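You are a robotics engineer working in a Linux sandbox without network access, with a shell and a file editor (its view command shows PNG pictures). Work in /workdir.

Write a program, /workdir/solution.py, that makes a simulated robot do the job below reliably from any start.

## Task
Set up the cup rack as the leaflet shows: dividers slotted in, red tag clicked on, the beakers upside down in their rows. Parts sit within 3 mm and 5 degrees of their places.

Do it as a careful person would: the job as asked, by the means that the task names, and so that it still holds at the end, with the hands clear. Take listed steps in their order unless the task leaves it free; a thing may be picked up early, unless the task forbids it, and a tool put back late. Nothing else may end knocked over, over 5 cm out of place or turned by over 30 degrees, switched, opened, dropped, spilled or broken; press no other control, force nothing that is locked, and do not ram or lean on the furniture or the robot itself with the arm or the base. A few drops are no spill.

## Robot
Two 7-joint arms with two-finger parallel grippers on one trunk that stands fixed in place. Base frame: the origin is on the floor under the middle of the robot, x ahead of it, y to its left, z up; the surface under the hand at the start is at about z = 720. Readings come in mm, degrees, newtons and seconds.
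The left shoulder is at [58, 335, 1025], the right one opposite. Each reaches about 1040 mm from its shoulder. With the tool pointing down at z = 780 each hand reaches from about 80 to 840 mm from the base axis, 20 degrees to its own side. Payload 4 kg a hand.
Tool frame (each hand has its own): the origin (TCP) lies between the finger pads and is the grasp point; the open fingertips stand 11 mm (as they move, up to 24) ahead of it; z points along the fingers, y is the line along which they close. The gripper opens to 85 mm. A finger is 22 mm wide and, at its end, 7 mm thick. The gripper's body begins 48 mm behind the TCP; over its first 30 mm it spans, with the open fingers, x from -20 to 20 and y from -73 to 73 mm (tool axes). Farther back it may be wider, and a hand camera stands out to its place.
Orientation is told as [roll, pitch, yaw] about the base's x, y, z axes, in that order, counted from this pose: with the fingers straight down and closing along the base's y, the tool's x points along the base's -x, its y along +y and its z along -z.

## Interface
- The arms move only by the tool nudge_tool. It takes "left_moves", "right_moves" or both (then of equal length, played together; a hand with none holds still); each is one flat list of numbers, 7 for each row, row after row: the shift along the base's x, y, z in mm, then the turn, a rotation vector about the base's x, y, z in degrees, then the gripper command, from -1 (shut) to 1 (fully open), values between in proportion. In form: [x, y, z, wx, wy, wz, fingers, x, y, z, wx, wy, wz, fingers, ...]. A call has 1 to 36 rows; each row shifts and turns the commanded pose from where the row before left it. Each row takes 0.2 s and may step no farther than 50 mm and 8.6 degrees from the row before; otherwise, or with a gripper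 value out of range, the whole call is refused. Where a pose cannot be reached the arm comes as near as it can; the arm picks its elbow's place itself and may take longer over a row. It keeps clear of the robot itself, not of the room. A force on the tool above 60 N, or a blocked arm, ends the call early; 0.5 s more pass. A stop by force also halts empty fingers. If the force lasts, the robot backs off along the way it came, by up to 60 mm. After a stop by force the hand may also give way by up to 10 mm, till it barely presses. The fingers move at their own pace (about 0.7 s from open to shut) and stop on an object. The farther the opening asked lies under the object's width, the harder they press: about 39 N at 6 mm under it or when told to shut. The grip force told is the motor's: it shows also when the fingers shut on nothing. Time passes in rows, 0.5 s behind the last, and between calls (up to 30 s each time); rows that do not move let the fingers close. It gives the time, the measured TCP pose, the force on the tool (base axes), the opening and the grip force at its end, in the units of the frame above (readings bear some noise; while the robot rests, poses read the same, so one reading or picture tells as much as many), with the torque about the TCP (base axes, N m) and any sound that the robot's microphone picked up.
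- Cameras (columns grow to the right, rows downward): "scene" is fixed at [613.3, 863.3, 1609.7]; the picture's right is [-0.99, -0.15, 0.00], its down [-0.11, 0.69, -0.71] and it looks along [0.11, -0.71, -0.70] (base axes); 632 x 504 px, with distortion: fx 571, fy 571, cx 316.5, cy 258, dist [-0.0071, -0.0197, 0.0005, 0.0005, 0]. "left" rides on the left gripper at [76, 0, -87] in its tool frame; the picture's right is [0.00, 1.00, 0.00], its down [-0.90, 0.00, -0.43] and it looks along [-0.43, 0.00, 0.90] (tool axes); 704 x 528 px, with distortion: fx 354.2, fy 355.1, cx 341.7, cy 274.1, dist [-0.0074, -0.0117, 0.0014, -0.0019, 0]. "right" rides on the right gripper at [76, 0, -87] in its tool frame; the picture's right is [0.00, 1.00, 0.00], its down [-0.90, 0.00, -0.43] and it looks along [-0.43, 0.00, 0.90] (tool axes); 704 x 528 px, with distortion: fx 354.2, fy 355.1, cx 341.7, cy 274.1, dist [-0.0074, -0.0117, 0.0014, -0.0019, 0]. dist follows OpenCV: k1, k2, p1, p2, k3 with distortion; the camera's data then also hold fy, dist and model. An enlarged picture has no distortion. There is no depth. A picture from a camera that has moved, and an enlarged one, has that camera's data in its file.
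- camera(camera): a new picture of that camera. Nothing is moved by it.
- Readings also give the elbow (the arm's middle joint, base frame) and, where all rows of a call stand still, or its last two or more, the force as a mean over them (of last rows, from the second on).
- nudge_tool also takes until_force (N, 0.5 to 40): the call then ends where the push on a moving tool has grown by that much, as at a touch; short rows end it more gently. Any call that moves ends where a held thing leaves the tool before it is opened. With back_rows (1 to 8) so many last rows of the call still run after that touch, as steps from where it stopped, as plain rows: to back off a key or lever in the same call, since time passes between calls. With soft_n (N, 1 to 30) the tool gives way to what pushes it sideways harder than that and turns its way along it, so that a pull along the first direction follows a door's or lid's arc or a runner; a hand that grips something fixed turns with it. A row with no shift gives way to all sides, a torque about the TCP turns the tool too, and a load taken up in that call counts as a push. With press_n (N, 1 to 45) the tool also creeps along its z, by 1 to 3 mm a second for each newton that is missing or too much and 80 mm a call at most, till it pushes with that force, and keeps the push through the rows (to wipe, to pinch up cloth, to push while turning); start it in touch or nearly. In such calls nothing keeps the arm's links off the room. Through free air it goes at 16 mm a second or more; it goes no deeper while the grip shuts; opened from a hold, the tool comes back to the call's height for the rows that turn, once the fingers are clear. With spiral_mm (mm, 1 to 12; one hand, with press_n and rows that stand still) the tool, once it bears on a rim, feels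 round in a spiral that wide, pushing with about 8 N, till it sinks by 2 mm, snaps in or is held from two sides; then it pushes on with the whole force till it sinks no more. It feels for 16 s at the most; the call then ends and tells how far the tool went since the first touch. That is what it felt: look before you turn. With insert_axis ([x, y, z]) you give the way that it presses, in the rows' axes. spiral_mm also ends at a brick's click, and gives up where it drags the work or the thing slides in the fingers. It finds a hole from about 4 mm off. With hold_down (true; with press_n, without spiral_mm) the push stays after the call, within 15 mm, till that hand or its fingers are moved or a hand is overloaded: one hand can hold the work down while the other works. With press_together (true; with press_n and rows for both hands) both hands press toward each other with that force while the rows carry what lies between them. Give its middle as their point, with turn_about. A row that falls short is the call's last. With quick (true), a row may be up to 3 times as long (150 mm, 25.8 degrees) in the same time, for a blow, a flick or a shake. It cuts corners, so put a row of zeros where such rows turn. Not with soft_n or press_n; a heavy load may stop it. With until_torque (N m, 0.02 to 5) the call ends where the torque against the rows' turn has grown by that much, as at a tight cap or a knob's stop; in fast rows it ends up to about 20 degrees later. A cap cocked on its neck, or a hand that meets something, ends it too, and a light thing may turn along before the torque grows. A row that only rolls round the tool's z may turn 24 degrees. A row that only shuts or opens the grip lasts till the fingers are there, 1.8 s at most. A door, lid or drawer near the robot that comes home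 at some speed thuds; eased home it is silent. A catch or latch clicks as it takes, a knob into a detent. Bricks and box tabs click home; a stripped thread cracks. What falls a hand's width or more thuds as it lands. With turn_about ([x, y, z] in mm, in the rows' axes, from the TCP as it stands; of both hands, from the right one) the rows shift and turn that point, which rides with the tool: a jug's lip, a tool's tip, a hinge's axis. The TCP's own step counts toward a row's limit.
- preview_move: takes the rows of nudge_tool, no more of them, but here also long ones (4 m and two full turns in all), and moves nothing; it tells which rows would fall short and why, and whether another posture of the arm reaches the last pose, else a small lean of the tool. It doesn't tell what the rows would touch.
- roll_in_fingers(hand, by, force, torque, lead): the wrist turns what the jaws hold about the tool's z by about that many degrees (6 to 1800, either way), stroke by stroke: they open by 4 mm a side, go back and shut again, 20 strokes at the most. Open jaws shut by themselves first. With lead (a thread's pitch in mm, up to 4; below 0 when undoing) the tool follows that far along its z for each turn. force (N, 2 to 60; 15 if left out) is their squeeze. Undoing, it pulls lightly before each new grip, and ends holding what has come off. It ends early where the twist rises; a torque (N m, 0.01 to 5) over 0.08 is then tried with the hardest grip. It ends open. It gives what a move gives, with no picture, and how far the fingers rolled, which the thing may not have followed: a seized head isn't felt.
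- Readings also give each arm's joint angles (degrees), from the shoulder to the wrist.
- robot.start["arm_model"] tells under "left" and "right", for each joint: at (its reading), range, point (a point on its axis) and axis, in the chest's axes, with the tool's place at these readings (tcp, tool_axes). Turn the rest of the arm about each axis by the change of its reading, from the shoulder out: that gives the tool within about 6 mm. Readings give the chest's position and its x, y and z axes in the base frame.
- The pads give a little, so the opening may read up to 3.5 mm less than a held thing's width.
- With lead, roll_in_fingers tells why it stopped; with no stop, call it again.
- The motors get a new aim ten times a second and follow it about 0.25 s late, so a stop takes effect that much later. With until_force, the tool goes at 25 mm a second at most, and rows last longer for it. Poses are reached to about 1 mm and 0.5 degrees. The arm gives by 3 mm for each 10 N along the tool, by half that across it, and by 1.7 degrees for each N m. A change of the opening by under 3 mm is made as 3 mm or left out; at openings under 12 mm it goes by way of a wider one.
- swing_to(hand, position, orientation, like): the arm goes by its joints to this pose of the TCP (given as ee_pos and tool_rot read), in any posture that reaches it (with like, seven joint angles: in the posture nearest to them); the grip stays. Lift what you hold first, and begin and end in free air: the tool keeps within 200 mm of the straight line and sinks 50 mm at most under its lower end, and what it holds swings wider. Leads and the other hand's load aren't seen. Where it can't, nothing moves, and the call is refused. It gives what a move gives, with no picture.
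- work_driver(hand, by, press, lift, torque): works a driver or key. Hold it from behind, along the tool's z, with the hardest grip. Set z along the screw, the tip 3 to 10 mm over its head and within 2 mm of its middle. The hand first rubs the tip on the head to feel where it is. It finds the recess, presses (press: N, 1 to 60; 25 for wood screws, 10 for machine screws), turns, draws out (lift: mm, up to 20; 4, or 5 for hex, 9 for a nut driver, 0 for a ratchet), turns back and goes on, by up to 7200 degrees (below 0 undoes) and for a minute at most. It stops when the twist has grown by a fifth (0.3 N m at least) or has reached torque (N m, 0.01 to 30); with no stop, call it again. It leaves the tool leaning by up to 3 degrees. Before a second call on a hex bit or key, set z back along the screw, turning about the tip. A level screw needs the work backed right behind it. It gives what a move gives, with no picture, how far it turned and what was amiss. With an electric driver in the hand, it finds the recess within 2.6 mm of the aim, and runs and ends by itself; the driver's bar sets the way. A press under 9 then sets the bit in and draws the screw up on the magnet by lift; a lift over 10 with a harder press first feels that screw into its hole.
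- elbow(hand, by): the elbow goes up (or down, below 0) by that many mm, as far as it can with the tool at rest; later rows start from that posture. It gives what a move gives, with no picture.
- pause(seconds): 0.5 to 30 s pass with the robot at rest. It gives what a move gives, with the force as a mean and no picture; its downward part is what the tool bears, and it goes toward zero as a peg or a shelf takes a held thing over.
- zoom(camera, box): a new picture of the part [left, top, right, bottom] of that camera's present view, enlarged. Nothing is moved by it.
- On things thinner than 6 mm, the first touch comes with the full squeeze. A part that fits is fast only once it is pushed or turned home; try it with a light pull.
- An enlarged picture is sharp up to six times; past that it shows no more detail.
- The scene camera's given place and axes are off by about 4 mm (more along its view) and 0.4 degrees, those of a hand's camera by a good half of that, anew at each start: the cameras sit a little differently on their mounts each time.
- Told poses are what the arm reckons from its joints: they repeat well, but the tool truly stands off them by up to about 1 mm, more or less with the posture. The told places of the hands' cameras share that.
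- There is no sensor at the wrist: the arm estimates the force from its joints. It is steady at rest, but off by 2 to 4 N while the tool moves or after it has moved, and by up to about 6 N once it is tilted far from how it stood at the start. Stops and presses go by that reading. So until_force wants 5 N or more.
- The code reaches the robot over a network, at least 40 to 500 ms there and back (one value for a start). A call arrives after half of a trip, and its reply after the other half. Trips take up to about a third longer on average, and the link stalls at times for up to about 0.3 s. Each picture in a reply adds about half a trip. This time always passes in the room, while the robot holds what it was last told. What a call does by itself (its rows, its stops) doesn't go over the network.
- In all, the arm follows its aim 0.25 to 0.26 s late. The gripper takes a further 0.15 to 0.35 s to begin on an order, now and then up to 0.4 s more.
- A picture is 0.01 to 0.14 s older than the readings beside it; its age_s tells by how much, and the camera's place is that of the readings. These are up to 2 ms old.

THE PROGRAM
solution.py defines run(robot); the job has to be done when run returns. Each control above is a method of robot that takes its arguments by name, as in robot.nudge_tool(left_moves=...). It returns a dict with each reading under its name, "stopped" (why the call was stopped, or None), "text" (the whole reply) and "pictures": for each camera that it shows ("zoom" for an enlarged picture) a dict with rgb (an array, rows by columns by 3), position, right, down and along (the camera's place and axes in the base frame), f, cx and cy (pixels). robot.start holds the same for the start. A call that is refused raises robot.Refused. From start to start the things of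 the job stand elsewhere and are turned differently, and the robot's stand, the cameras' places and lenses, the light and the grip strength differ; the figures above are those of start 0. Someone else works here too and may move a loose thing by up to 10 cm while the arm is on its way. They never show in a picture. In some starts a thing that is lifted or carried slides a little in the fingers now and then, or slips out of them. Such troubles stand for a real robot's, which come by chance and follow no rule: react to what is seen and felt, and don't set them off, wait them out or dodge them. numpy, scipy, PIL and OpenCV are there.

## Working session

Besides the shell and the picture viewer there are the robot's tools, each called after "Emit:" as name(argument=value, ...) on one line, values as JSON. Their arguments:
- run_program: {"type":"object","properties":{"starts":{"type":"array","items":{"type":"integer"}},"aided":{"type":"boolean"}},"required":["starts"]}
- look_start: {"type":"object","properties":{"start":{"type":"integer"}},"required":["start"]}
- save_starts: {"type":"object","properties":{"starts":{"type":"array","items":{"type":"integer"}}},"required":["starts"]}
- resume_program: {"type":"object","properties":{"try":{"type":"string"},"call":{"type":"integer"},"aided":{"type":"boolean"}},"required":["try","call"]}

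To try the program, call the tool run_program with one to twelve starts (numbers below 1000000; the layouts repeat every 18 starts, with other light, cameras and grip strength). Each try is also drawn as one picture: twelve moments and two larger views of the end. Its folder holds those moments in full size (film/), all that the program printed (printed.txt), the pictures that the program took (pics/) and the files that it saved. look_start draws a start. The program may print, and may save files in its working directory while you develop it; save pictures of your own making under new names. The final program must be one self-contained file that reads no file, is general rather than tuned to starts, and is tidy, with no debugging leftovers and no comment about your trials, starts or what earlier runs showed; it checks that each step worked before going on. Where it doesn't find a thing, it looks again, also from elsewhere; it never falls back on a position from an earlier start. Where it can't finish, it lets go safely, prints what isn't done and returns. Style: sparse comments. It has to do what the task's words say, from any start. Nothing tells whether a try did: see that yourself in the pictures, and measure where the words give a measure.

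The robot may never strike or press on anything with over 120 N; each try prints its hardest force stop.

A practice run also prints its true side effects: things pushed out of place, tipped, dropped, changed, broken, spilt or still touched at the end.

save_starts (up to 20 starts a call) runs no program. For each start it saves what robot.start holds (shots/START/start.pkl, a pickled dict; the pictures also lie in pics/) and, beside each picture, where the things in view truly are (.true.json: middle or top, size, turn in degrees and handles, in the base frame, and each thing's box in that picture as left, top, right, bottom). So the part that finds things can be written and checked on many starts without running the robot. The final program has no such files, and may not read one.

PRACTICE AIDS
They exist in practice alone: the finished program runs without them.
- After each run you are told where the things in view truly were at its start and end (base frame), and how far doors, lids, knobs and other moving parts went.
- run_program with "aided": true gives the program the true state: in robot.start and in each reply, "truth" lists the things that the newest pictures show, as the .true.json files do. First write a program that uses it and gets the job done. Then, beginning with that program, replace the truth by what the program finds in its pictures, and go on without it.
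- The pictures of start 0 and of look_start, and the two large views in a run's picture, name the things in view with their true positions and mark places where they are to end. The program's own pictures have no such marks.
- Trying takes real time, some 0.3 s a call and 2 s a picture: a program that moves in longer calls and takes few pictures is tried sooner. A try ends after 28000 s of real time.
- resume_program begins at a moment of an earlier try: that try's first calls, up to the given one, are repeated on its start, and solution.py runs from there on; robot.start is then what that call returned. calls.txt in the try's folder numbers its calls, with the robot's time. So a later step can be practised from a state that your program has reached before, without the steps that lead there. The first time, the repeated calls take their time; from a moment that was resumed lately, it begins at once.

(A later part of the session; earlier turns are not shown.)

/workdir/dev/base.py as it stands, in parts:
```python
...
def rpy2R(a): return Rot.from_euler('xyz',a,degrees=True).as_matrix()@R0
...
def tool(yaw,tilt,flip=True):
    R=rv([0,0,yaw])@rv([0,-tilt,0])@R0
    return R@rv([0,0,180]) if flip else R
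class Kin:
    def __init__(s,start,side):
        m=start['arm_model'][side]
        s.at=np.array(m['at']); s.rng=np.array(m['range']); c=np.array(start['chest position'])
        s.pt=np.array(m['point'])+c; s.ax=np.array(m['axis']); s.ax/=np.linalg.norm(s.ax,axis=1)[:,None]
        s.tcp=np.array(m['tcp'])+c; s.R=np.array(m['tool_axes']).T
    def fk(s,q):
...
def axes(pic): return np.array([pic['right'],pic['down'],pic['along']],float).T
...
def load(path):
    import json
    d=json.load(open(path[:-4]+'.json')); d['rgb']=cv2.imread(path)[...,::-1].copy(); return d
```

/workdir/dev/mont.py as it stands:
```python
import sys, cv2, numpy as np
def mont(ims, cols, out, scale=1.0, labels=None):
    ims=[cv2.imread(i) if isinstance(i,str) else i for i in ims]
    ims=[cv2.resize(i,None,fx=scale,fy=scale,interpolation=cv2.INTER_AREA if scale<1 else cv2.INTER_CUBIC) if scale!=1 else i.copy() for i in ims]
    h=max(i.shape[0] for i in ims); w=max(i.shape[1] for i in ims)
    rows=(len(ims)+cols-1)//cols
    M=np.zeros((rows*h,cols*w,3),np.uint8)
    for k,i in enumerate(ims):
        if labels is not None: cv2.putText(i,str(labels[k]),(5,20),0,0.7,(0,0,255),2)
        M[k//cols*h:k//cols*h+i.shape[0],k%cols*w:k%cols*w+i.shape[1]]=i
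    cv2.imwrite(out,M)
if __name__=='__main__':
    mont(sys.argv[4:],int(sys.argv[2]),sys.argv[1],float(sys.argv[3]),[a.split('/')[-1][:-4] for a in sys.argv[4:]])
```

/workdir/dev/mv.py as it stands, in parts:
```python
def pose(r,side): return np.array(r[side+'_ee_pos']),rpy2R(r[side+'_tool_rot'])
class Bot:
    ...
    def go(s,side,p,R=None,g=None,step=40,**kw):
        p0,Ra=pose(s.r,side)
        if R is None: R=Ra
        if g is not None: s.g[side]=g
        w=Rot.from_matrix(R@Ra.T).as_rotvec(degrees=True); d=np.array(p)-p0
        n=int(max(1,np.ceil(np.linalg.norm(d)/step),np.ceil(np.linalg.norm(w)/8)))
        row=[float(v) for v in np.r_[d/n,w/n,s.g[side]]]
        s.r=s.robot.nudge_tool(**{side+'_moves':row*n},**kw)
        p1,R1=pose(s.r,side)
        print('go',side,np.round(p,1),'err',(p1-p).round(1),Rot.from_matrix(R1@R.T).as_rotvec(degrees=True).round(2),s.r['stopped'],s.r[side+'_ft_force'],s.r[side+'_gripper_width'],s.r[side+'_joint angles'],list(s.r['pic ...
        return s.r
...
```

View /workdir/dev/a.png

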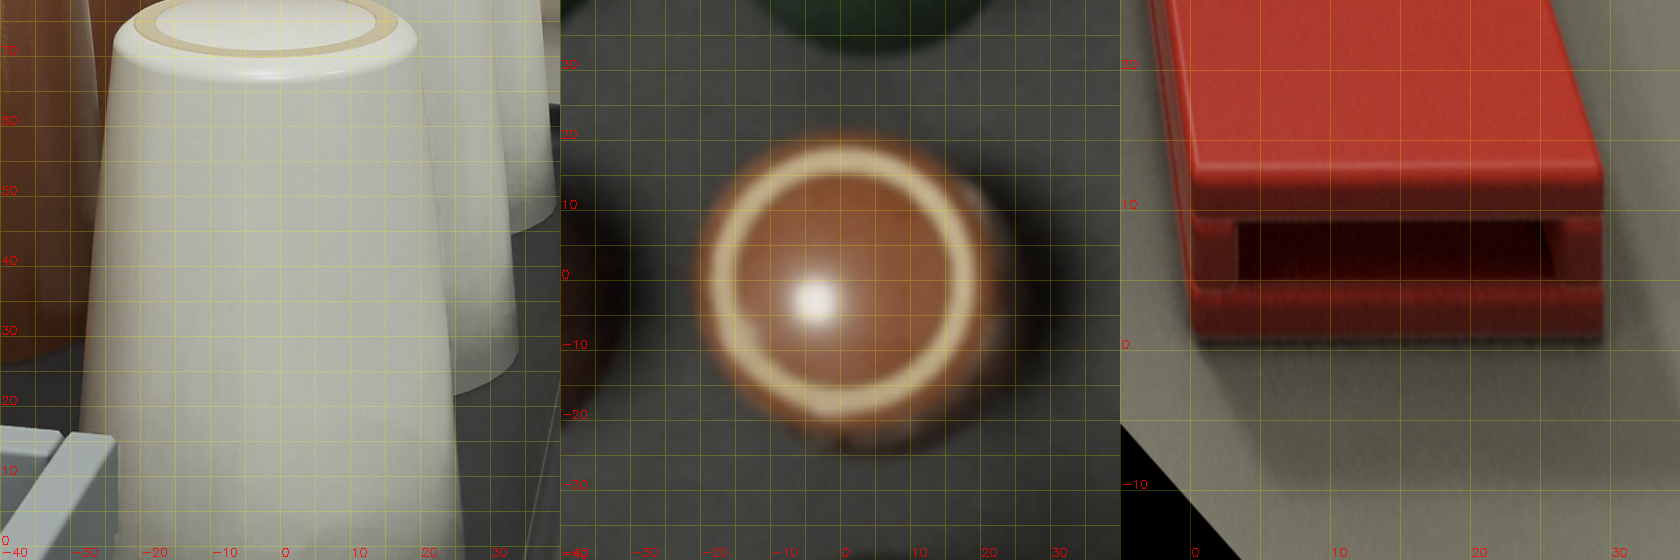

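View /workdir/dev/b.png

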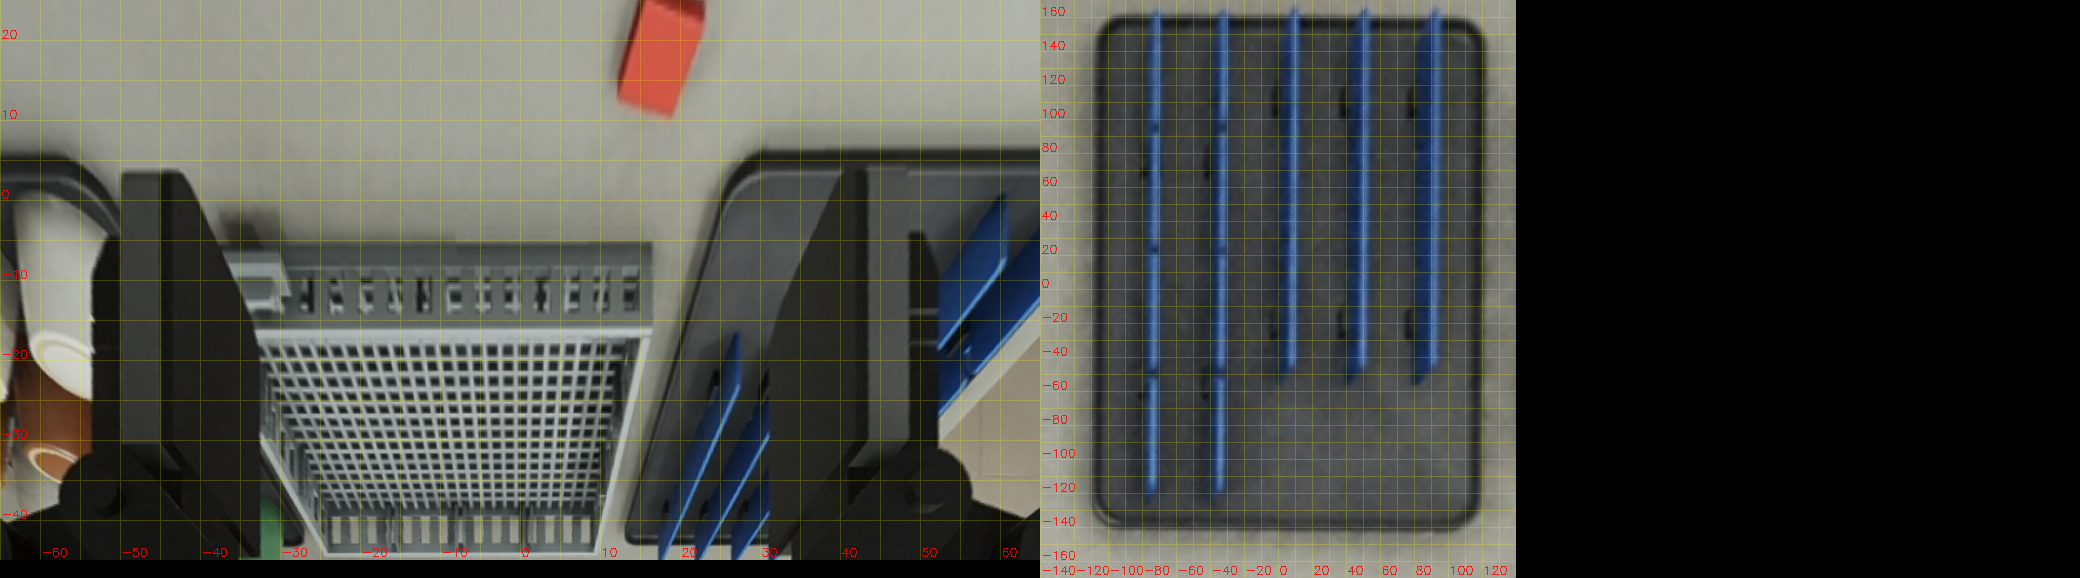

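```bash
mkdir -p /workdir/dev/src; cd /workdir/dev; cat > src/a_geom.py <<'E'
"""Sets up the cup rack as its leaflet shows: dividers, red tag, then the beakers row by row.

Poses are 4x4 matrices in the base frame; lengths are in mm and angles in degrees.
"""
import itertools
from dataclasses import dataclass

import cv2
import numpy as np
from scipy import ndimage
from scipy.spatial import ConvexHull
from scipy.spatial.transform import Rotation

TABLE = 720.0
SIDES = ("left", "right")
X, Y, Z = np.eye(3)


# ---------------------------------------------------------------- geometry

def frame(place=(0, 0, 0), turn=(0, 0, 0)):
    pose = np.eye(4)
    pose[:3, :3] = cv2.Rodrigues(np.radians(np.asarray(turn, float)))[0]
    pose[:3, 3] = place
    return pose


def apply(pose, points):
    return np.asarray(points, float) @ pose[:3, :3].T + pose[:3, 3]


def local(pose, points):
    return (np.asarray(points, float) - pose[:3, 3]) @ pose[:3, :3]


def inverse(pose):
    return np.linalg.inv(pose)


def raised(pose, height):
    return frame(height * Z) @ pose


def placed_at(pose, place):
    return frame(np.asarray(place) - pose[:3, 3]) @ pose


def unit(v):
    return v / np.maximum(np.linalg.norm(v, axis=-1, keepdims=True), 1e-9)


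def heading(v):
    return np.degrees(np.arctan2(v[1], v[0]))


def step_between(a, b):
    """Shift and rotation vector, in the base axes, that lead from pose a to pose b."""
    turn = Rotation.from_matrix(b[..., :3, :3] @ np.swapaxes(a[..., :3, :3], -1, -2))
    return b[..., :3, 3] - a[..., :3, 3], turn.as_rotvec(degrees=True)


def apart(a, b):
    return tuple(np.linalg.norm(v) for v in step_between(a, b))


def grid(*ranges):
    return np.stack(np.meshgrid(*ranges, indexing="ij"), -1).reshape(-1, len(ranges))


@dataclass(eq=False)
class Solid:
    """A box, or with a taper the cone inside it."""
    pose: np.ndarray
    half: np.ndarray
    taper: float = 0.0

    def distance(self, points):
        p = local(self.pose, points)
        if self.taper:
            radius = self.half[0] - self.taper * np.clip(p[..., 2] + self.half[2], 0, 2 * self.half[2])
            d = np.stack([np.hypot(p[..., 0], p[..., 1]) - radius, abs(p[..., 2]) - self.half[2]], -1)
        else:
            d = abs(p) - self.half
        return np.linalg.norm(np.maximum(d, 0), axis=-1) + np.minimum(d.max(-1), 0)

    def hides(self, eye, points, margin=0.0):
        start, end = local(self.pose, eye), local(self.pose, points)
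        half, way = self.half + margin, end - start + 1e-9
        a, b = (-half - start) / way, (half - start) / way
        enter, leave = np.minimum(a, b).max(-1), np.maximum(a, b).min(-1)
        return (enter < leave) & (enter < 0.995) & (leave > 0)

    def skin(self, spacing):
        p = grid(*[np.linspace(-h, h, int(np.ceil(2 * h / spacing)) + 1) for h in self.half])
        p = p[(abs(p) > self.half - 1e-6).any(1)]
        if self.taper:
            radius = self.half[0] - self.taper * (p[:, 2:] + self.half[2])
            p[:, :2] *= np.minimum(1, radius / np.maximum(np.hypot(p[:, :1], p[:, 1:2]), 1e-6))
        return apply(self.pose, p)


def block(pose, xs, ys, zs):
    ends = np.array([xs, ys, zs], float)
    return Solid(pose @ frame(ends.mean(1)), abs(ends[:, 1] - ends[:, 0]) / 2)


def clearance(points, solids):
    return np.min([s.distance(points) for s in solids], axis=0)


def hidden(eye, points, solids, margin=0.0):
    mask = np.zeros(len(points), bool)
    for s in solids:
        mask |= s.hides(eye, points, margin)
    return mask

E
cat > src/c_view.py <<'E'

# ---------------------------------------------------------------- pictures

class View:
    """A picture with its camera."""

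    def __init__(self, picture, shift=0.0, screens=()):
        self.rgb = np.asarray(picture["rgb"], np.float32)[..., :3]
        self.eye = np.asarray(picture["position"], float) + shift
        u, _, v = np.linalg.svd(np.array([picture[k] for k in ("right", "down", "along")], float).T)
        self.axes = u @ v
        self.focal = np.array([picture["f"], picture.get("fy", picture["f"])], float)
        self.middle = np.array([picture["cx"], picture["cy"]], float)
        self.dist = np.array(picture.get("dist", np.zeros(5)), float)
        self.size = np.array(self.rgb.shape[1::-1])
        self.screens = list(screens)
        self.layers = {}

    def project(self, points):
        c = (np.asarray(points, float) - self.eye) @ self.axes
        x, y = np.moveaxis(np.clip(c[..., :2] / np.maximum(c[..., 2:], 1.0), -1.6, 1.6), -1, 0)
        k1, k2, p1, p2 = self.dist[:4]
        r = x * x + y * y
        g = 1 + k1 * r + k2 * r * r
        bent = [x * g + 2 * p1 * x * y + p2 * (r + 2 * x * x), y * g + p1 * (r + 2 * y * y) + 2 * p2 * x * y]
        return np.stack(bent, -1) * self.focal + self.middle

    def rays(self, pixels):
        xy = ((np.asarray(pixels, float) - self.middle) / self.focal).reshape(-1, 1, 2)
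        xy = cv2.undistortPoints(xy, np.eye(3), self.dist).reshape(-1, 2)
        return np.c_[xy, np.ones(len(xy))] @ self.axes.T

    def on_level(self, pixels, z):
        rays = self.rays(pixels)
        return self.eye + rays * (z - self.eye[2]) / np.minimum(rays[:, 2:], -0.05)

    def scale(self, points):
        """Pixels per mm at these points."""
        return self.focal[0] / np.maximum((np.asarray(points) - self.eye) @ self.axes[:, 2], 1.0)

    def shows(self, points, screens=(), margin=1.0):
        uv = self.project(points)
        inside = ((uv > 3) & (uv < self.size - 4)).all(-1)
        return inside & ~hidden(self.eye, points, self.screens + list(screens), margin)

    def layer(self, name):
        if name not in self.layers:
            r, g, b = np.moveaxis(cv2.GaussianBlur(self.rgb, (0, 0), 0.7), -1, 0)
            self.layers[name] = LAYERS[name](r, g, b).astype(np.float32)
        return self.layers[name]

    def read(self, name, pixels):
        uv = np.moveaxis(np.asarray(pixels), -1, 0)
        return ndimage.map_coordinates(self.layer(name), uv[::-1], order=1, mode="nearest")

    def flat(self, name, pose, half, step):
        """The layer as it lies in the pose's xy plane: index 0 runs along its x, index 1 along its y."""
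        xs, ys = (np.arange(-h, h + step / 2, step) for h in half)
        points = apply(pose, grid(xs, ys, [0.0])).reshape(len(xs), len(ys), 3)
        uv = self.project(points).astype(np.float32)
        return cv2.remap(self.layer(name), uv[..., 0], uv[..., 1], cv2.INTER_LINEAR), points


LAYERS = {
    "light": lambda r, g, b: (r + g + b) / 3,
    "log": lambda r, g, b: 60 * np.log((r + g + b) / 3 + 12),
    "blue": lambda r, g, b: b - r,
    "red": lambda r, g, b: r - g,
    "is blue": lambda r, g, b: (b - r > 0.22 * (b + r) + 8) & (b > 1.15 * g),
    "is red": lambda r, g, b: (r - g > 0.27 * (r + g) + 8) & (b > 0.68 * g),
    "is green": lambda r, g, b: (g > 1.2 * r + 5) & (g > 1.15 * b + 5),
}


@dataclass
class Edges:
    """Points of a model with the direction of the edge there and the side where the layer falls off."""
    points: np.ndarray
    along: np.ndarray
    out: np.ndarray
    layer: str
    contrast: float
    weight: float = 1.0

    def only(self, mask):
        return Edges(self.points[mask], self.along[mask], self.out[mask], self.layer, self.contrast, self.weight)


def edge_lines(lines, spacing, layer, contrast, weight=1.0):
    rows = []
    for a, b, out in lines:
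        a, b = np.array(a, float), np.array(b, float)
        n = max(1, round(np.linalg.norm(b - a) / spacing))
        rows += [(a + (b - a) * (i + 0.5) / n, unit(b - a), out) for i in range(n)]
    return Edges(*np.array(rows, float).reshape(-1, 3, 3).transpose(1, 0, 2), layer, contrast, weight)


def snap(view, edges, pose, reach):
    """Image normals of the edges, how far along them the picture's edges lie, and which were found."""
    points = apply(pose, edges.points)
    uv = view.project(points)
    tangent = unit(view.project(points + 0.1 * edges.along @ pose[:3, :3].T) - uv)
    normal = tangent[:, ::-1] * [1, -1]
    normal *= np.sign(((view.project(points + 0.1 * edges.out @ pose[:3, :3].T) - uv) * normal).sum(1))[:, None]
    limit = np.maximum(reach * view.scale(points), 2.0)
    ticks = np.arange(-np.ceil(limit.max()) - 1, np.ceil(limit.max()) + 1.1, 0.5)
    line = uv[:, None] + ticks[:, None] * normal[:, None]
    profile = np.mean([view.read(edges.layer, line + k * tangent[:, None]) for k in (-1.5, 0, 1.5)], axis=0)
    fall = -ndimage.gaussian_filter1d(profile, 1.6, axis=1, order=1, mode="nearest") * 2
    near = np.abs(ticks) / limit[:, None]
    best = np.argmax(np.where(near <= 1, fall * (1 - 0.4 * near ** 2), -np.inf), axis=1)
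    best = np.clip(best, 1, len(ticks) - 2)
    before, peak, after = (fall[np.arange(len(best)), best + k] for k in (-1, 0, 1))
    offset = ticks[best] + 0.5 * np.clip((after - before) / (2 * (2 * peak - before - after) + 1e-6), -1, 1)
    return normal, offset, (peak > edges.contrast) & (peak >= np.maximum(before, after) * 0.97)


def fit(sight, pose, freedom, reaches):
    """Moves a model onto the edges in one or more views.

    sight(pose) lists (view, edges); freedom is the expected error along and about the pose's own axes.
    Gives the new pose and the share of the edge points that bear it out.
    """
    start, prior, share = pose, 1 / np.maximum(np.array(freedom, float), 1e-3), 0.0
    for reach in reaches:
        rows, misses, spreads, weights, total = [], [], [], [], 0
        for view, edges in sight(pose):
            if not len(edges.points):
                continue
            normal, offset, found = snap(view, edges, pose, reach)
            points = apply(pose, edges.points)
            uv = view.project(points)
            moved = [view.project(apply(pose @ frame(*np.split(0.01 * e, 2)), edges.points)) for e in np.eye(6)]
            rows.append(np.stack([((m - uv) * normal).sum(1) * 100 for m in moved], 1)[found])
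            misses.append(offset[found])
            spreads.append(np.maximum(0.3 * reach * view.scale(points), 0.7)[found])
            weights.append(np.full(found.sum(), edges.weight))
            total += len(points)
        if not sum(map(len, misses)):
            return pose, 0.0
        rows, misses, spreads, weights = map(np.concatenate, (rows, misses, spreads, weights))
        drift = np.concatenate(step_between(np.eye(4), inverse(start) @ pose))
        move = np.zeros(6)
        for widen in (3, 2, 1, 1, 1):
            w = weights / spreads ** 2 / (1 + ((misses - rows @ move) / (widen * spreads)) ** 2) ** 2
            move = np.linalg.solve(rows.T * w @ rows + np.diag(prior ** 2), rows.T * w @ misses - prior ** 2 * drift)
        pose = pose @ frame(move[:3], move[3:])
        share = (abs(misses - rows @ move) < 2 * spreads).sum() / total
    return pose, share

E
cat > t_pad.py <<'E'
import pickle,sys
exec(open('src/a_geom.py').read()+open('src/c_view.py').read())
from base import rpy2R
from mont import mont
ims=[];res=[]
for i in range(18):
  s=pickle.load(open(f'../shots/{i}/start.pkl','rb'))
  for side in SIDES:
    T=frame(s[side+'_ee_pos']); T[:3,:3]=rpy2R(s[side+'_tool_rot'])
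    v=View(s['pictures'][side]); w=s[side+'_gripper_width']/2
    L=[]
    for k in (-1,1):
        L+=[((11,k*(w+1.5),-22),(11,k*(w+1.5),4),-k*Y),((11,k*(w+6.5),-22),(11,k*(w+6.5),0),k*Y),((11,k*(w+2.5),-26.5),(11,k*(w+5.5),-26.5),-Z)]
    E=edge_lines(L,1,'log',1.5)
    P,sh=fit(lambda p:[(v,E)],T,[4,4,4,0,0,0],[6,4,2,1,0.6,.6])
    d=local(T,P[:3,3]); res.append(d)
    n,o,f=snap(v,E,P,0.6)
    print(i,side,d.round(2),round(sh,2),local(T,v.eye).round(1), o[:26].mean().round(2),o[26:48].mean().round(2))
print(np.mean(res,0),np.std(res,0))
E
python3 t_pad.py
```

```text
0 left [0.67 1.05 4.02] 0.97 [ 76.1   0.5 -86.6] 0.3 0.78
0 right [ 0.43 -0.72 -2.7 ] 0.98 [ 75.3  -0.7 -86.5] 0.24 0.34
1 left [-1.27  1.73  1.58] 0.98 [ 76.3   0.  -86.6] 0.27 0.33
1 right [-0.01 -2.42 -2.99] 0.87 [ 74.6   0.  -86.4] 0.13 0.75
2 left [-0.98  2.67 -0.2 ] 0.99 [ 76.4  -0.2 -86.8] 0.29 0.37
2 right [0.02 1.35 1.94] 0.99 [ 74.5   0.1 -86.5] 0.25 0.31
3 left [ 2.32  0.3  -1.68] 0.98 [ 75.5   0.2 -86.7] 0.24 0.26
3 right [ 1.35 -2.98 -0.43] 0.97 [ 75.6  -0.7 -86.6] 0.29 0.23
4 left [ 0.7   0.53 -0.15] 0.99 [ 75.8   0.8 -86.8] 0.25 0.43
4 right [ 1.99 -0.18 -2.38] 0.97 [ 76.2  -0.8 -86.1] 0.28 0.24
5 left [-1.36 -2.37  2.63] 0.89 [ 76.5  -0.5 -86.6] 0.09 1.02
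5 right [-2.93 -2.05  4.38] 0.98 [ 74.6   0.1 -86.2] 0.25 0.23
6 left [-1.43 -2.36  2.01] 0.96 [ 75.4  -0.5 -86.4] 0.31 0.4
6 right [-1.36  1.54  1.27] 1.0 [ 75.8   0.5 -86.7] 0.27 0.36
7 left [0.08 1.3  1.68] 0.97 [ 76.1   0.7 -86.6] 0.14 0.16
7 right [-1.9   1.94  0.6 ] 0.95 [ 75.5  -1.1 -86.3] 0.25 0.36
8 left [ 0.23 -0.76 -3.69] 0.96 [ 75.2  -0.7 -86.7] 0.16 0.24
8 right [0.11 3.4  0.11] 0.9 [ 76.    0.7 -85.9] 0.34 0.4
9 left [ 0.69  0.95 -0.41] 0.94 [ 75.8   0.4 -86.8] 0.28 0.46
9 right [ 1.21 -0.88  1.85] 0.98 [ 76.3  -0.6 -86.4] 0.21 0.15
10 left [-1.99 -0.   -0.14] 0.82 [ 76.6   0.4 -86.6] 0.05 0.88
10 right [ 1.34  2.74 -0.37] 0.97 [ 75.2  -0.7 -86.8] 0.24 0.2
11 left [-2.06  0.01  1.66] 0.98 [ 75.   -0.5 -86.5] 0.26 0.32
11 right [-0.71  1.41  0.94] 0.98 [ 76.4   0.9 -86.5] 0.22 0.24
12 left [-3.56 -1.14  3.42] 0.76 [ 74.9  -0.3 -86.7] 0.03 1.17
12 right [-0.74 -0.75  2.54] 0.99 [ 75.9   0.8 -86.5] 0.25 0.31
13 left [-0.02 -1.3   2.  ] 1.0 [ 76.    0.7 -86.6] 0.21 0.24
13 right [-1.46 -3.03  0.24] 1.0 [ 75.1  -0.8 -86.5] 0.26 0.41
14 left [ 0.75 -1.96  2.43] 0.99 [ 76.1   0.  -87. ] 0.3 0.58
14 right [-1.79 -0.03  0.24] 1.0 [ 75.3  -0.3 -86.4] 0.39 0.52
15 left [ 3.56 -0.09  1.01] 0.98 [ 76.2  -0.3 -85.9] 0.24 0.27
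15 right [ 3.41 -1.77  3.33] 0.97 [ 76.8   0.6 -86.1] 0.18 0.08
16 left [-1.49  0.66 -0.4 ] 0.98 [ 75.8   0.7 -86.6] 0.28 0.33
16 right [ 0.63 -0.57 -1.97] 0.99 [ 76.   -0.9 -86.1] 0.22 0.15
17 left [ 3.63 -0.22 -2.96] 0.96 [ 75.2   0.5 -86.5] 0.19 -0.0
17 right [ 3.83 -2.08 -4.95] 0.87 [ 76.5  -0.4 -86.1] 0.08 0.84
[ 0.05217904 -0.16952915  0.40175878] [1.81859973 1.65868019 2.20548574]
```

```bash
cd /workdir/dev; cat > src/b_model.py <<'E'

# ---------------------------------------------------------------- the things

# The rack's frame lies under its middle: x along the rows, y from the tag's side to the back.
RACK_HALF, RACK_WALL, RACK_FLOOR, RACK_RIM = np.array([142.5, 108.0]), 6.0, 8.0, 54.0
MESH = (RACK_HALF - RACK_WALL) / [12, 9]
PITCH = 69.0
TONGUE = np.array([100.0, -116.5])
LEDGE_TOP, TONGUE_TOP = 30.0, 45.0
TRAY_HALF, TRAY_FLOOR, TRAY_RIM = np.array([150.0, 115.0]), 6.0, 17.0
RING = (15.5, 18.7)
ROWS = ("brown", "green", "white")
DIVIDERS = ("long", "short")
# A part's frame lies in its middle, with z up as it sits in the rack.
HALF = {"long": (135.5, 1.5, 21), "short": (101, 1.5, 21), "tag": (15, 6, 15), **dict.fromkeys(ROWS, (28, 28, 37))}
TAPER = 0.085


@dataclass(eq=False)
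class Part:
    kind: str
    pose: np.ndarray

    @property
    def half(self):
        return np.array(HALF[self.kind], float)

    @property
    def place(self):
        return self.pose[:3, 3]

    def solid(self, pose=None):
        return Solid(self.pose if pose is None else pose, self.half, TAPER if self.kind in ROWS else 0.0)


@dataclass(eq=False)
class Seat:
    """Where a part belongs, in the rack's frame."""
    name: str
    kind: str
    pose: np.ndarray
    part: Part = None


def seats():
    level = RACK_FLOOR + 21
    for name, row in (("back", 0.5), ("front", -0.5)):
        yield Seat(f"{name} long divider", "long", frame((0, row * PITCH, level)))
    for name, column in (("right", 1), ("middle", 0), ("left", -1)):
        yield Seat(f"{name} short divider", "short", frame((column * PITCH, 0, level), 90 * Z))
    yield Seat("red tag", "tag", frame((*TONGUE, LEDGE_TOP + 15)))
    for row, colour in enumerate(ROWS):
        for column in range(4):
            place = ((column - 1.5) * PITCH, (1 - row) * PITCH, RACK_FLOOR + 37)
            yield Seat(f"{colour} beaker {column + 1}", colour, frame(place))


def rim_solids(pose, half, wall, height):
    (a, b), (c, d) = half, half - wall
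    spans = [((-a, a), (k * d, k * b)) for k in (-1, 1)] + [((k * c, k * a), (-b, b)) for k in (-1, 1)]
    return [block(pose, xs, ys, (0, height)) for xs, ys in spans]


def rack_solids(pose):
    x, y = TONGUE
    return rim_solids(pose, RACK_HALF, RACK_WALL, RACK_RIM) + [
        block(pose, (x - 18, x + 18), (y - 8.5, y + 8.5), (LEDGE_TOP - 8, LEDGE_TOP)),
        block(pose, (x - 11, x + 11), (y - 2, y + 2), (LEDGE_TOP, TONGUE_TOP)),
        block(pose, (-RACK_HALF[0], RACK_HALF[0]), (-RACK_HALF[1], RACK_HALF[1]), (0, RACK_FLOOR))]


def tray_solids(pose):
    return rim_solids(pose, TRAY_HALF + 1, 10.0, TRAY_RIM) + [Solid(raised(pose, 3), np.r_[TRAY_HALF, 3])]


# ---------------------------------------------------------------- the robot's shape and kinematics

CAMERA = np.array([76.0, 0.0, -87.0])
CAMERA_LEAN = 25.5
WRIST = 309.5
FULL_OPENING = 85.0
TOOL_DOWN = np.diag([-1.0, 1.0, -1.0])


def tool_pose(place, towards, tilt):
    """The tool with its camera on the side `towards` and its fingers leaning that way by `tilt`."""
    return frame(place, towards * Z) @ frame(turn=-tilt * Y) @ frame(turn=180 * X)


def fingertip(opening):
    return float(np.interp(opening, [25, 40, 55, 70, 85], [24.5, 23, 20.5, 16.5, 11]))


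def hand_solids(pose, opening):
    w, tip = opening / 2, fingertip(opening)
    solids = [block(pose, (-20, 20), (-40, 40), (-92, -48)), block(pose, (-38, 38), (-38, 38), (-200, -92)),
              block(pose, (-55, -28), (-18, 18), (-123, -82)), block(pose, (64, 102), (-20, 20), (-118, -82)),
              block(pose, (38, 83), (-50, 50), (-178, -130))]
    for k in (-1, 1):
        solids += [block(pose, (-11, 11), (k * w, k * (w + 7)), (tip - 38, tip)),
                   block(pose, (-11, 11), (k * (w + 7), k * (w + 13)), (tip - 40, tip - 6)),
                   block(pose, (-15, 15), (k * w, k * (w + 32)), (tip - 60, tip - 42)),
                   block(pose, (-19, 19), (k * w / 2, k * (64 + w / 4)), (-92, tip - 60))]
    return solids


HAND_BEADS = np.array([[0, 0, 0, 26], [0, 40, -55, 36], [0, -40, -55, 36], [0, 0, -120, 52], [82, 0, -100, 27],
                       [58, 25, -155, 33], [58, -25, -155, 33], [0, 0, -185, 42], [0, 0, -245, 44]], float)
UPPER_ARM, FOREARM = np.array([0.35, 0.6, 0.8, 1.0]), np.array([0.25, 0.5, 0.75, 1.0])
BEAD_RADII = np.r_[np.full(4, 50.0), np.full(4, 47.0), HAND_BEADS[:, 3]]
TRUNK = [block(np.eye(4), (-150, 90), (-70, 70), (0, 1700)), block(np.eye(4), (-150, 150), (-450, 450), (0, 760))]


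class Arm:
    """One arm's kinematics, for many postures at once, and its latest readings."""

    def __init__(self, side, start):
        model, chest = start["arm_model"][side], np.array(start["chest position"], float)
        self.side = side
        self.zero, self.limits = np.array(model["at"], float), np.array(model["range"], float)
        self.pivots, self.axes = np.array(model["point"]) + chest, unit(np.array(model["axis"], float))
        self.tool = frame(np.array(model["tcp"]) + chest)
        self.tool[:3, :3] = Rotation.from_matrix(np.array(model["tool_axes"]).T).as_matrix()
        self.shoulder = self.pivots[1]
        self.camera_error = np.zeros(3)
        self.load = None
        self.read(start)
        self.aim, self.opening = self.pose, self.width

    def read(self, reply):
        if f"{self.side}_ee_pos" in reply:
            self.pose = frame(reply[f"{self.side}_ee_pos"])
            self.pose[:3, :3] = Rotation.from_euler("xyz", reply[f"{self.side}_tool_rot"], degrees=True).as_matrix() @ TOOL_DOWN
            self.joints = np.array(reply[f"{self.side}_joint angles"], float)
            self.width = reply[f"{self.side}_gripper_width"]
            self.force = np.array(reply[f"{self.side}_ft_force"], float)

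    def chain(self, joints):
        """Tool poses, joint points and joint axes for rows of joint angles."""
        angle = np.radians(joints - self.zero)[..., None, None]
        turn, shift = np.tile(np.eye(3), (len(joints), 1, 1)), np.zeros((len(joints), 3))
        points, axes = [], []
        for i, (pivot, axis) in enumerate(zip(self.pivots, self.axes)):
            points.append(turn @ pivot + shift)
            axes.append(turn @ axis)
            cross = np.cross(np.eye(3), axis)
            turn = turn @ (np.eye(3) + np.sin(angle[:, i]) * cross + (1 - np.cos(angle[:, i])) * cross @ cross)
            shift = points[-1] - turn @ pivot
        pose = np.tile(np.eye(4), (len(joints), 1, 1))
        pose[:, :3, :3], pose[:, :3, 3] = turn @ self.tool[:3, :3], turn @ self.tool[:3, 3] + shift
        return pose, np.stack(points, 1), np.stack(axes, 1)

    def solve(self, joints, goals, rounds):
        """Least joint motion towards the goals, as the arm itself moves; gives the joints and what is left."""
        for _ in range(rounds):
            pose, points, axes = self.chain(joints)
            shift, turn = step_between(pose, goals)
            miss = np.c_[shift, 300 * np.radians(turn)]
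            jacobian = np.concatenate([np.cross(axes, pose[:, None, :3, 3] - points), 300 * axes], 2)
            normal = jacobian.transpose(0, 2, 1) @ jacobian + 100 * np.eye(6)
            move = np.degrees(jacobian @ np.linalg.solve(normal, miss[..., None]))[..., 0]
            joints = joints + move / np.maximum(1, abs(move).max(1, keepdims=True) / 20)
        return joints, np.linalg.norm(miss, axis=1)

    def trace(self, joints, paths):
        """Joint angles along straight runs between the poses of each path, and whether it stays in reach."""
        track, reached = [joints], np.ones(len(joints), bool)
        for k in range(paths.shape[1] - 1):
            shift, turn = step_between(paths[:, k], paths[:, k + 1])
            count = int(max(np.linalg.norm(shift, axis=1).max() / 35, np.linalg.norm(turn, axis=1).max() / 10)) + 1
            for t in np.arange(1, count + 1) / count:
                goals = paths[:, k].copy()
                goals[:, :3, 3] += t * shift
                goals[:, :3, :3] = Rotation.from_rotvec(t * turn, degrees=True).as_matrix() @ goals[:, :3, :3]
                joints, miss = self.solve(joints, goals, 3)
                reached &= miss < 3
                track.append(joints)
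        return np.stack(track, 1), reached

    def postures(self, goals):
        """Several postures for each goal: (goals, postures, joints) and which of them reach it."""
        seeds = np.array([[0, 40, swivel, 70, roll, bend, 0] for swivel in (-60, -25, 0, 25, 60)
                          for roll, bend in ((0, 45), (90, 45), (-90, 45), (0, -30))], float)
        joints, goals = np.tile(seeds, (len(goals), 1)), np.repeat(goals, len(seeds), 0)
        _, points, _ = self.chain(joints)
        wanted = goals[:, :3, 3] - WRIST * goals[:, :3, 2] - self.shoulder
        joints[:, 0] = (heading(wanted.T) - heading((points[:, 5] - self.shoulder).T)) * self.axes[0, 2]
        joints, miss = self.solve(joints, goals, 25)
        return ((joints + 180) % 360 - 180).reshape(-1, len(seeds), 7), miss.reshape(-1, len(seeds)) < 1

    def slack(self, joints):
        """Degrees to the nearest end of a joint's range."""
        return np.minimum(joints - self.limits[:, 0], self.limits[:, 1] - joints).min(-1)

    def beads(self, joints):
        """Middles of the balls that stand for the arm, for rows of joint angles."""
        pose, points, _ = self.chain(np.atleast_2d(joints))
        shoulder, elbow, wrist = (points[:, None, i] for i in (1, 3, 5))
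        hand = HAND_BEADS[:, :3] @ pose[:, :3, :3].transpose(0, 2, 1) + pose[:, None, :3, 3]
        return np.concatenate([shoulder + (elbow - shoulder) * UPPER_ARM[:, None],
                               elbow + (wrist - elbow) * FOREARM[:, None], hand], 1)

    def solids(self, joints, pose, opening):
        links = [Solid(frame(p), np.full(3, 0.9 * r)) for p, r in zip(self.beads(joints)[0], BEAD_RADII)]
        return hand_solids(pose, opening) + links[:8] + links[-2:]


def bead_gaps(a, b):
    """Gaps between each ball of one track and the nearest ball of another."""
    d = np.linalg.norm(a[:, :, None] - b.reshape(-1, 3), axis=-1) - np.tile(BEAD_RADII, len(b))
    return d.min(-1) - BEAD_RADII

E
cat > src/d_find.py <<'E'

# ---------------------------------------------------------------- finding things

def rectangle(middle, half, z, sign=1):
    (x, y), (a, b) = middle, half
    return ([((x - a, y + k * b, z), (x + a, y + k * b, z), sign * k * Y) for k in (-1, 1)] +
            [((x + k * a, y - b, z), (x + k * a, y + b, z), sign * k * X) for k in (-1, 1)])


def mesh_lines():
    for i, j, k in itertools.product(range(-11, 12), range(-8, 9), (-1, 1)):
        x, y = MESH * [i, j]
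        if (i + j) % 2:
            yield (x + 1.5 * k, y, RACK_FLOOR), (x + 1.5 * k, y + MESH[1], RACK_FLOOR), k * X
        else:
            yield (x, y + 1.5 * k, RACK_FLOOR), (x + MESH[0], y + 1.5 * k, RACK_FLOOR), k * Y


RIM_EDGES = edge_lines(rectangle((0, 0), RACK_HALF, RACK_RIM) +
                       rectangle((0, 0), RACK_HALF - RACK_WALL, RACK_RIM, -1), 4, "log", 1.0)
MESH_EDGES = edge_lines(mesh_lines(), 12, "log", 2.0, 0.3)
LEDGE_EDGES = edge_lines(rectangle(TONGUE, (18, 8.5), LEDGE_TOP) + rectangle(TONGUE, (9, 2), TONGUE_TOP), 2, "log", 1.0)


def camera_error(view, tool, width):
    """How far the hand's camera sits from its told place, in the tool's axes, by the grey sides of the pads."""
    lines = []
    for k in (-1, 1):
        inner, outer = k * (width / 2 + 1.4), k * (width / 2 + 6.7)
        lines += [((11, inner, -22), (11, inner, 4), -k * Y), ((11, outer, -22), (11, outer, -2), k * Y),
                  ((11, inner + k, -26.3), (11, outer - k, -26.3), -Z)]
    edges = edge_lines(lines, 1, "log", 1.5)
    seen, share = fit(lambda _: [(view, edges)], tool, (4, 4, 4, 0, 0, 0), (6, 4, 2, 1, 0.6))
    return -local(tool, seen[:3, 3]) if share > 0.5 else np.zeros(3)


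def contrast(view, edges, poses):
    """How well the edges stand out at each of the poses."""
    width = max(1.0, 1.5 / view.scale(poses[0][:3, 3]))
    inner, outer = (np.array([view.project(apply(p, edges.points + k * width * edges.out)) for p in poses]) for k in (-1, 1))
    fall = view.read(edges.layer, inner) - view.read(edges.layer, outer)
    return np.tanh(fall / (8 * edges.contrast)).mean(1)


def blobs(view, layer, z):
    """Area in mm2 and outline on the level z of each patch of a colour, the largest first."""
    outlines, _ = cv2.findContours(view.layer(layer).astype(np.uint8), cv2.RETR_EXTERNAL, cv2.CHAIN_APPROX_NONE)
    found = [view.on_level(c[:, 0], z) for c in outlines if cv2.contourArea(c) > 12]
    return sorted(((cv2.contourArea(p[:, :2].astype(np.float32)), p) for p in found), key=lambda b: -b[0])


def fit_rack(view, pose, screens=(), freedom=(5, 5, 3, 0.3, 0.3, 2), reaches=(4, 2.5, 1.5, 1)):
    def sight(at):
        solids = rack_solids(at)[:-1] + list(screens)
        return [(view, e.only(view.shows(apply(at, e.points + 0.6 * Z), solids, 0))) for e in (RIM_EDGES, MESH_EDGES, LEDGE_EDGES)]
    return fit(sight, pose, freedom, reaches)


def find_rack(view):
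    """The rack by the mesh of its floor, then by its rim; None where it is not in the view."""
    below = view.on_level([view.middle], TABLE + RACK_FLOOR)[0]
    image, _ = view.flat("log", frame(below), (300, 300), 1.5)
    spectrum = abs(np.fft.fft2((image - image.mean()) * np.outer(*map(np.hanning, image.shape)), (1024, 1024)))
    yaws = np.arange(0, 90, 0.25)

    def strength(angles):
        ring = np.array([np.cos(np.radians(angles)), np.sin(np.radians(angles))]) * 1024 * 1.5 / MESH.mean()
        return np.max([ndimage.map_coordinates(spectrum, ring * k % 1024, order=1) for k in np.arange(0.97, 1.03, 0.004)], 0)

    yaw = yaws[np.argmax(strength(yaws) * strength(yaws + 90))]
    image, points = view.flat("log", frame(below, yaw * Z), (360, 360), 1.5)
    wave = np.exp(2j * np.pi * np.arange(len(image)) * 1.5 / MESH.mean())
    image = image - ndimage.gaussian_filter(image, 4)
    mesh = np.minimum(*[abs(ndimage.gaussian_filter(image * w, 5)) for w in (wave[:, None], wave[None])])
    tries = []
    for quarter, size in enumerate((RACK_HALF, RACK_HALF[::-1])):
        cover = ndimage.uniform_filter(np.sqrt(mesh), ((size - RACK_WALL) * 2 / 1.5).astype(int), mode="constant")
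        middle = points[np.unravel_index(cover.argmax(), cover.shape)] - RACK_FLOOR * Z
        guess = frame(middle, (yaw + 90 * quarter) * Z)
        if guess[:2, 1] @ middle[:2] < 0:
            guess = guess @ frame(turn=180 * Z)
        poses = [guess @ frame(d) for d in grid(np.arange(-30, 31, 2), np.arange(-30, 31, 2), [0])]
        rim = RIM_EDGES.only(view.shows(apply(guess, RIM_EDGES.points)))
        if len(rim.points) > 200:
            tries.append(fit_rack(view, poses[np.argmax(contrast(view, rim, poses))]))
    pose, share = max(tries, key=lambda t: t[1], default=(None, 0))
    return pose if share > 0.6 else None


def corners(kind):
    a, b, c = HALF[kind]
    cut = 3.0 if kind in DIVIDERS else 0.3
    return np.vstack([grid((-a, a), (-b, b), (cut - c, c - cut)), grid((cut - a, a - cut), (-b, b), (-c, c))])


def outline(view, kind, pose):
    """The edges that bound a divider or the tag in this view."""
    points = corners(kind)
    hull = points[ConvexHull(view.project(apply(pose, points))).vertices]
    eye, lines = local(pose, view.eye), []
    for a, b in zip(hull, np.roll(hull, -1, 0)):
        out = unit(np.cross(b - a, a - eye))
        if np.linalg.norm(b - a) > 2.5:
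            lines.append((a + 0.6 * unit(b - a), b - 0.6 * unit(b - a), out * np.sign(out @ a)))
    if kind == "tag":
        return edge_lines(lines, 1.0, "red", 2.5)
    ends, sides = ([line for line in lines if (np.linalg.norm(line[1] - line[0]) > 50) == long] for long in (False, True))
    a, b = edge_lines(ends, 0.7, "blue", 3.0), edge_lines(sides, 4.0, "blue", 3.0)
    return Edges(np.r_[a.points, b.points], np.r_[a.along, b.along], np.r_[a.out, b.out], "blue", 3.0)


def ring_edges(colour):
    angle = np.radians(np.arange(0, 360, 7.5))
    out = np.c_[np.cos(angle), np.sin(angle), 0 * angle]
    return Edges(np.r_[out * RING[0], out * RING[1]] + 37 * Z, np.tile(np.cross(Z, out), (2, 1)), np.r_[-out, out], f"{colour} ring", 1.2)


def fit_part(views, part, freedom, reaches, screens=()):
    def sight(pose):
        seen = [(v, ring_edges(part.kind) if part.kind in ROWS else outline(v, part.kind, pose)) for v in views]
        return [(v, e.only(v.shows(apply(pose, e.points), screens))) for v, e in seen]
    return fit(sight, part.pose, freedom, reaches)


def find_dividers(view, z):
    """Dividers that stand on edge, by their bright top at the level z."""
    below = frame(view.on_level([view.middle], z)[0])
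    light, points = view.flat("light", below, (330, 330), 1.0)
    blue = view.flat("is blue", below, (330, 330), 1.0)[0] > 0.5
    ridge = cv2.morphologyEx(light, cv2.MORPH_TOPHAT, cv2.getStructuringElement(cv2.MORPH_ELLIPSE, (9, 9)))
    spots = points[blue & (ridge > 0.2 * light) & (ridge > 10)][:, :2]
    angle = np.radians(np.arange(0, 180, 0.5))
    normals, found = np.c_[np.cos(angle), np.sin(angle)], []
    for _ in range(10):
        if len(spots) < 150:
            break
        across = (spots - below[:2, 3]) @ normals.T
        votes = np.array([np.convolve(np.bincount((a + 500).astype(int), minlength=1000), [1, 1, 1], "same") for a in across.T])
        k, offset = np.unravel_index(votes.argmax(), votes.shape)
        near = abs(across[:, k] + 499.5 - offset)
        line, spots = spots[near < 2.5], spots[near > 5]
        way = np.linalg.svd(line - line.mean(0), full_matrices=False)[2][0]
        along = np.sort((line - line.mean(0)) @ way)
        run = max(np.split(along, np.flatnonzero(np.diff(along) > 15) + 1), key=len)
        for kind in DIVIDERS:
            if abs(np.ptp(run) - 2 * HALF[kind][0] + 3) < 12:
                middle = line.mean(0) + way * (run[0] + run[-1]) / 2
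                found.append(Part(kind, frame((*middle, z - 21), heading(way) * Z)))
    return found


def beaker_colour(view, top):
    angle = np.radians(np.arange(0, 360, 15))
    u, v = np.clip(view.project(top + 12 * np.c_[np.cos(angle), np.sin(angle), 0 * angle]), 0, view.size - 1).astype(int).T
    r, g, b = np.median(view.rgb[v, u], axis=0)
    if g > 1.12 * r and g > 1.1 * b:
        return "green"
    if r > 1.25 * g and g > b:
        return "brown"
    return "white" if min(r, g, b) > max(70, 0.68 * max(r, g, b)) else None


def find_beakers(view, z):
    """Beakers that stand upside down, by the bare ring of their foot at the level z."""
    below, found = frame(view.on_level([view.middle], z)[0]), []
    for colour in ROWS:
        image, points = view.flat(f"{colour} ring", below, (260, 260), 1.0)

        def around(radius, angle):
            shift = np.float32([[1, 0, radius * np.cos(angle)], [0, 1, radius * np.sin(angle)]])
            return cv2.warpAffine(image, shift, image.shape[::-1])

        steps = [around(17.1, a) - np.maximum(around(13.5, a), around(20.6, a)) for a in np.radians(np.arange(0, 360, 22.5))]
        score = np.sort(steps, axis=0)[4]
        for top in points[(score == ndimage.maximum_filter(score, 25)) & (score > 2.5)]:
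            if beaker_colour(view, top) == colour:
                part = Part(colour, frame(top - 37 * Z))
                part.pose, share = fit_part([view], part, (3, 3, 3, 0, 0, 0), (2, 1.5, 1))
                if share > 0.6:
                    found.append(part)
    return found


def find_tags(view):
    """Places of red patches that are about as large as the tag."""
    patches = [b for b in blobs(view, "is red", TABLE + 10) if 300 < b[0] < 3000]
    return [(p.min(0) + p.max(0)) / 2 for _, p in sorted(patches, key=lambda b: abs(np.log(b[0] / 1100)))]

E
python3 - <<'E'
s=open('src/c_view.py').read()
s=s.replace('''    "is blue"''','''    "brown ring": lambda r, g, b: g,
    "green ring": lambda r, g, b: r,
    "white ring": lambda r, g, b: 255 * (r - b) / (r + 10),
    "is blue"''')
open('src/c_view.py','w').write(s)
E
cat > lib.py <<'E'
import glob,json,pickle,sys,os,time
for f in sorted(glob.glob('/workdir/dev/src/*.py')): exec(compile(open(f).read(),f,'exec'))
sys.path.insert(0,'/workdir/dev')
from mont import mont
from base import load
def yaw(P): return round(float(heading(P[:3,0])),2)
def draw(view,items,im=None,s=1):
    if im is None:
        im=np.ascontiguousarray(view.rgb[...,::-1]).astype(np.uint8)
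        if s!=1: im=cv2.resize(im,None,fx=s,fy=s,interpolation=cv2.INTER_CUBIC)
    for pts,c in items:
        for u,v in (view.project(pts)+0.5)*s-0.5:
            if abs(u)<5000 and abs(v)<5000: cv2.circle(im,(int(u*16),int(v*16)),10,c,-1,cv2.LINE_AA,4)
    return im
def part_pts(view,p):
    e=ring_edges(p.kind) if p.kind in ROWS else outline(view,p.kind,p.pose)
    return apply(p.pose,e.points)
E
python3 - <<'E'
exec(open('lib.py').read())
for f in ['004_start8/pics/005_left','004_start8/pics/010_right','005_start8/pics/010_left','004_start8/pics/006_right']:
    v=View(load(f'../runs/{f}.png')); t=time.time()
    r=find_rack(v)
    print(f, None if r is None else (r[:3,3].round(2),yaw(r),r[:3,2].round(4),fit_rack(v,r)[1]),time.time()-t)
    t=time.time(); print([(p.kind,p.place.round(1).tolist()) for p in find_beakers(v,800)],time.time()-t)
    t=time.time(); print([(p.kind,p.place.round(1).tolist(),yaw(p.pose)) for p in find_dividers(v,768)],time.time()-t, find_tags(v))
E
```

```text
004_start8/pics/005_left (array([725.04, -15.74, 722.36]), -89.75, array([3.4e-03, 7.0e-04, 1.0e+00]), np.float64(0.9447806354009077)) 0.6093754768371582
[] 0.38430285453796387
[('short', [759.3, 240.4, 747.0], 0.01), ('short', [759.8, 200.3, 747.0], 0.07), ('short', [758.3, 280.4, 747.0], 0.33)] 0.10520052909851074 [array([541.24775458, 107.09588497, 730.        ])]
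004_start8/pics/010_right (array([725.3 , -16.65, 719.38]), -89.71, array([-0.0023, -0.0062,  1.    ]), np.float64(0.7223926380368099)) 0.5091545581817627
[('brown', [690.8, -232.8, 762.7]), ('green', [763.6, -232.3, 763.1]), ('green', [836.7, -232.5, 762.6])] 0.3718454837799072
[('short', [761.0, 197.2, 747.0], 0.4)] 0.0844419002532959 []
005_start8/pics/010_left (array([724.67, -15.84, 722.55]), -89.74, array([ 5.e-04, -4.e-04,  1.e+00]), np.float64(0.8473926380368099)) 0.49803829193115234
[] 0.34066009521484375
[('short', [759.7, 200.9, 747.0], 0.13)] 0.08786654472351074 [array([543.83055315, 108.90204416, 730.        ])]
004_start8/pics/006_right None 0.4495987892150879
[('brown', [689.6, -232.6, 763.8]), ('brown', [690.3, -380.1, 764.0]), ('brown', [689.9, -306.4, 763.9]), ('brown', [837.0, -379.9, 762.0]), ('green', [762.3, -306.1, 765.0]), ('green', [762.2, -232.5, 764.7]), ('green', [835.9, -305.7, 763.4]), ('green', [836.0, -231.5, 762.9]), ('white', [616.9, -306.7, 762.0]), ('white', [616.4, -232.3, 761.7]), ('white', [617.3, -380.9, 762.0]), ('white', [763.7, -380.3, 761.8])] 0.40032386779785156
[] 0.10521054267883301 []
```

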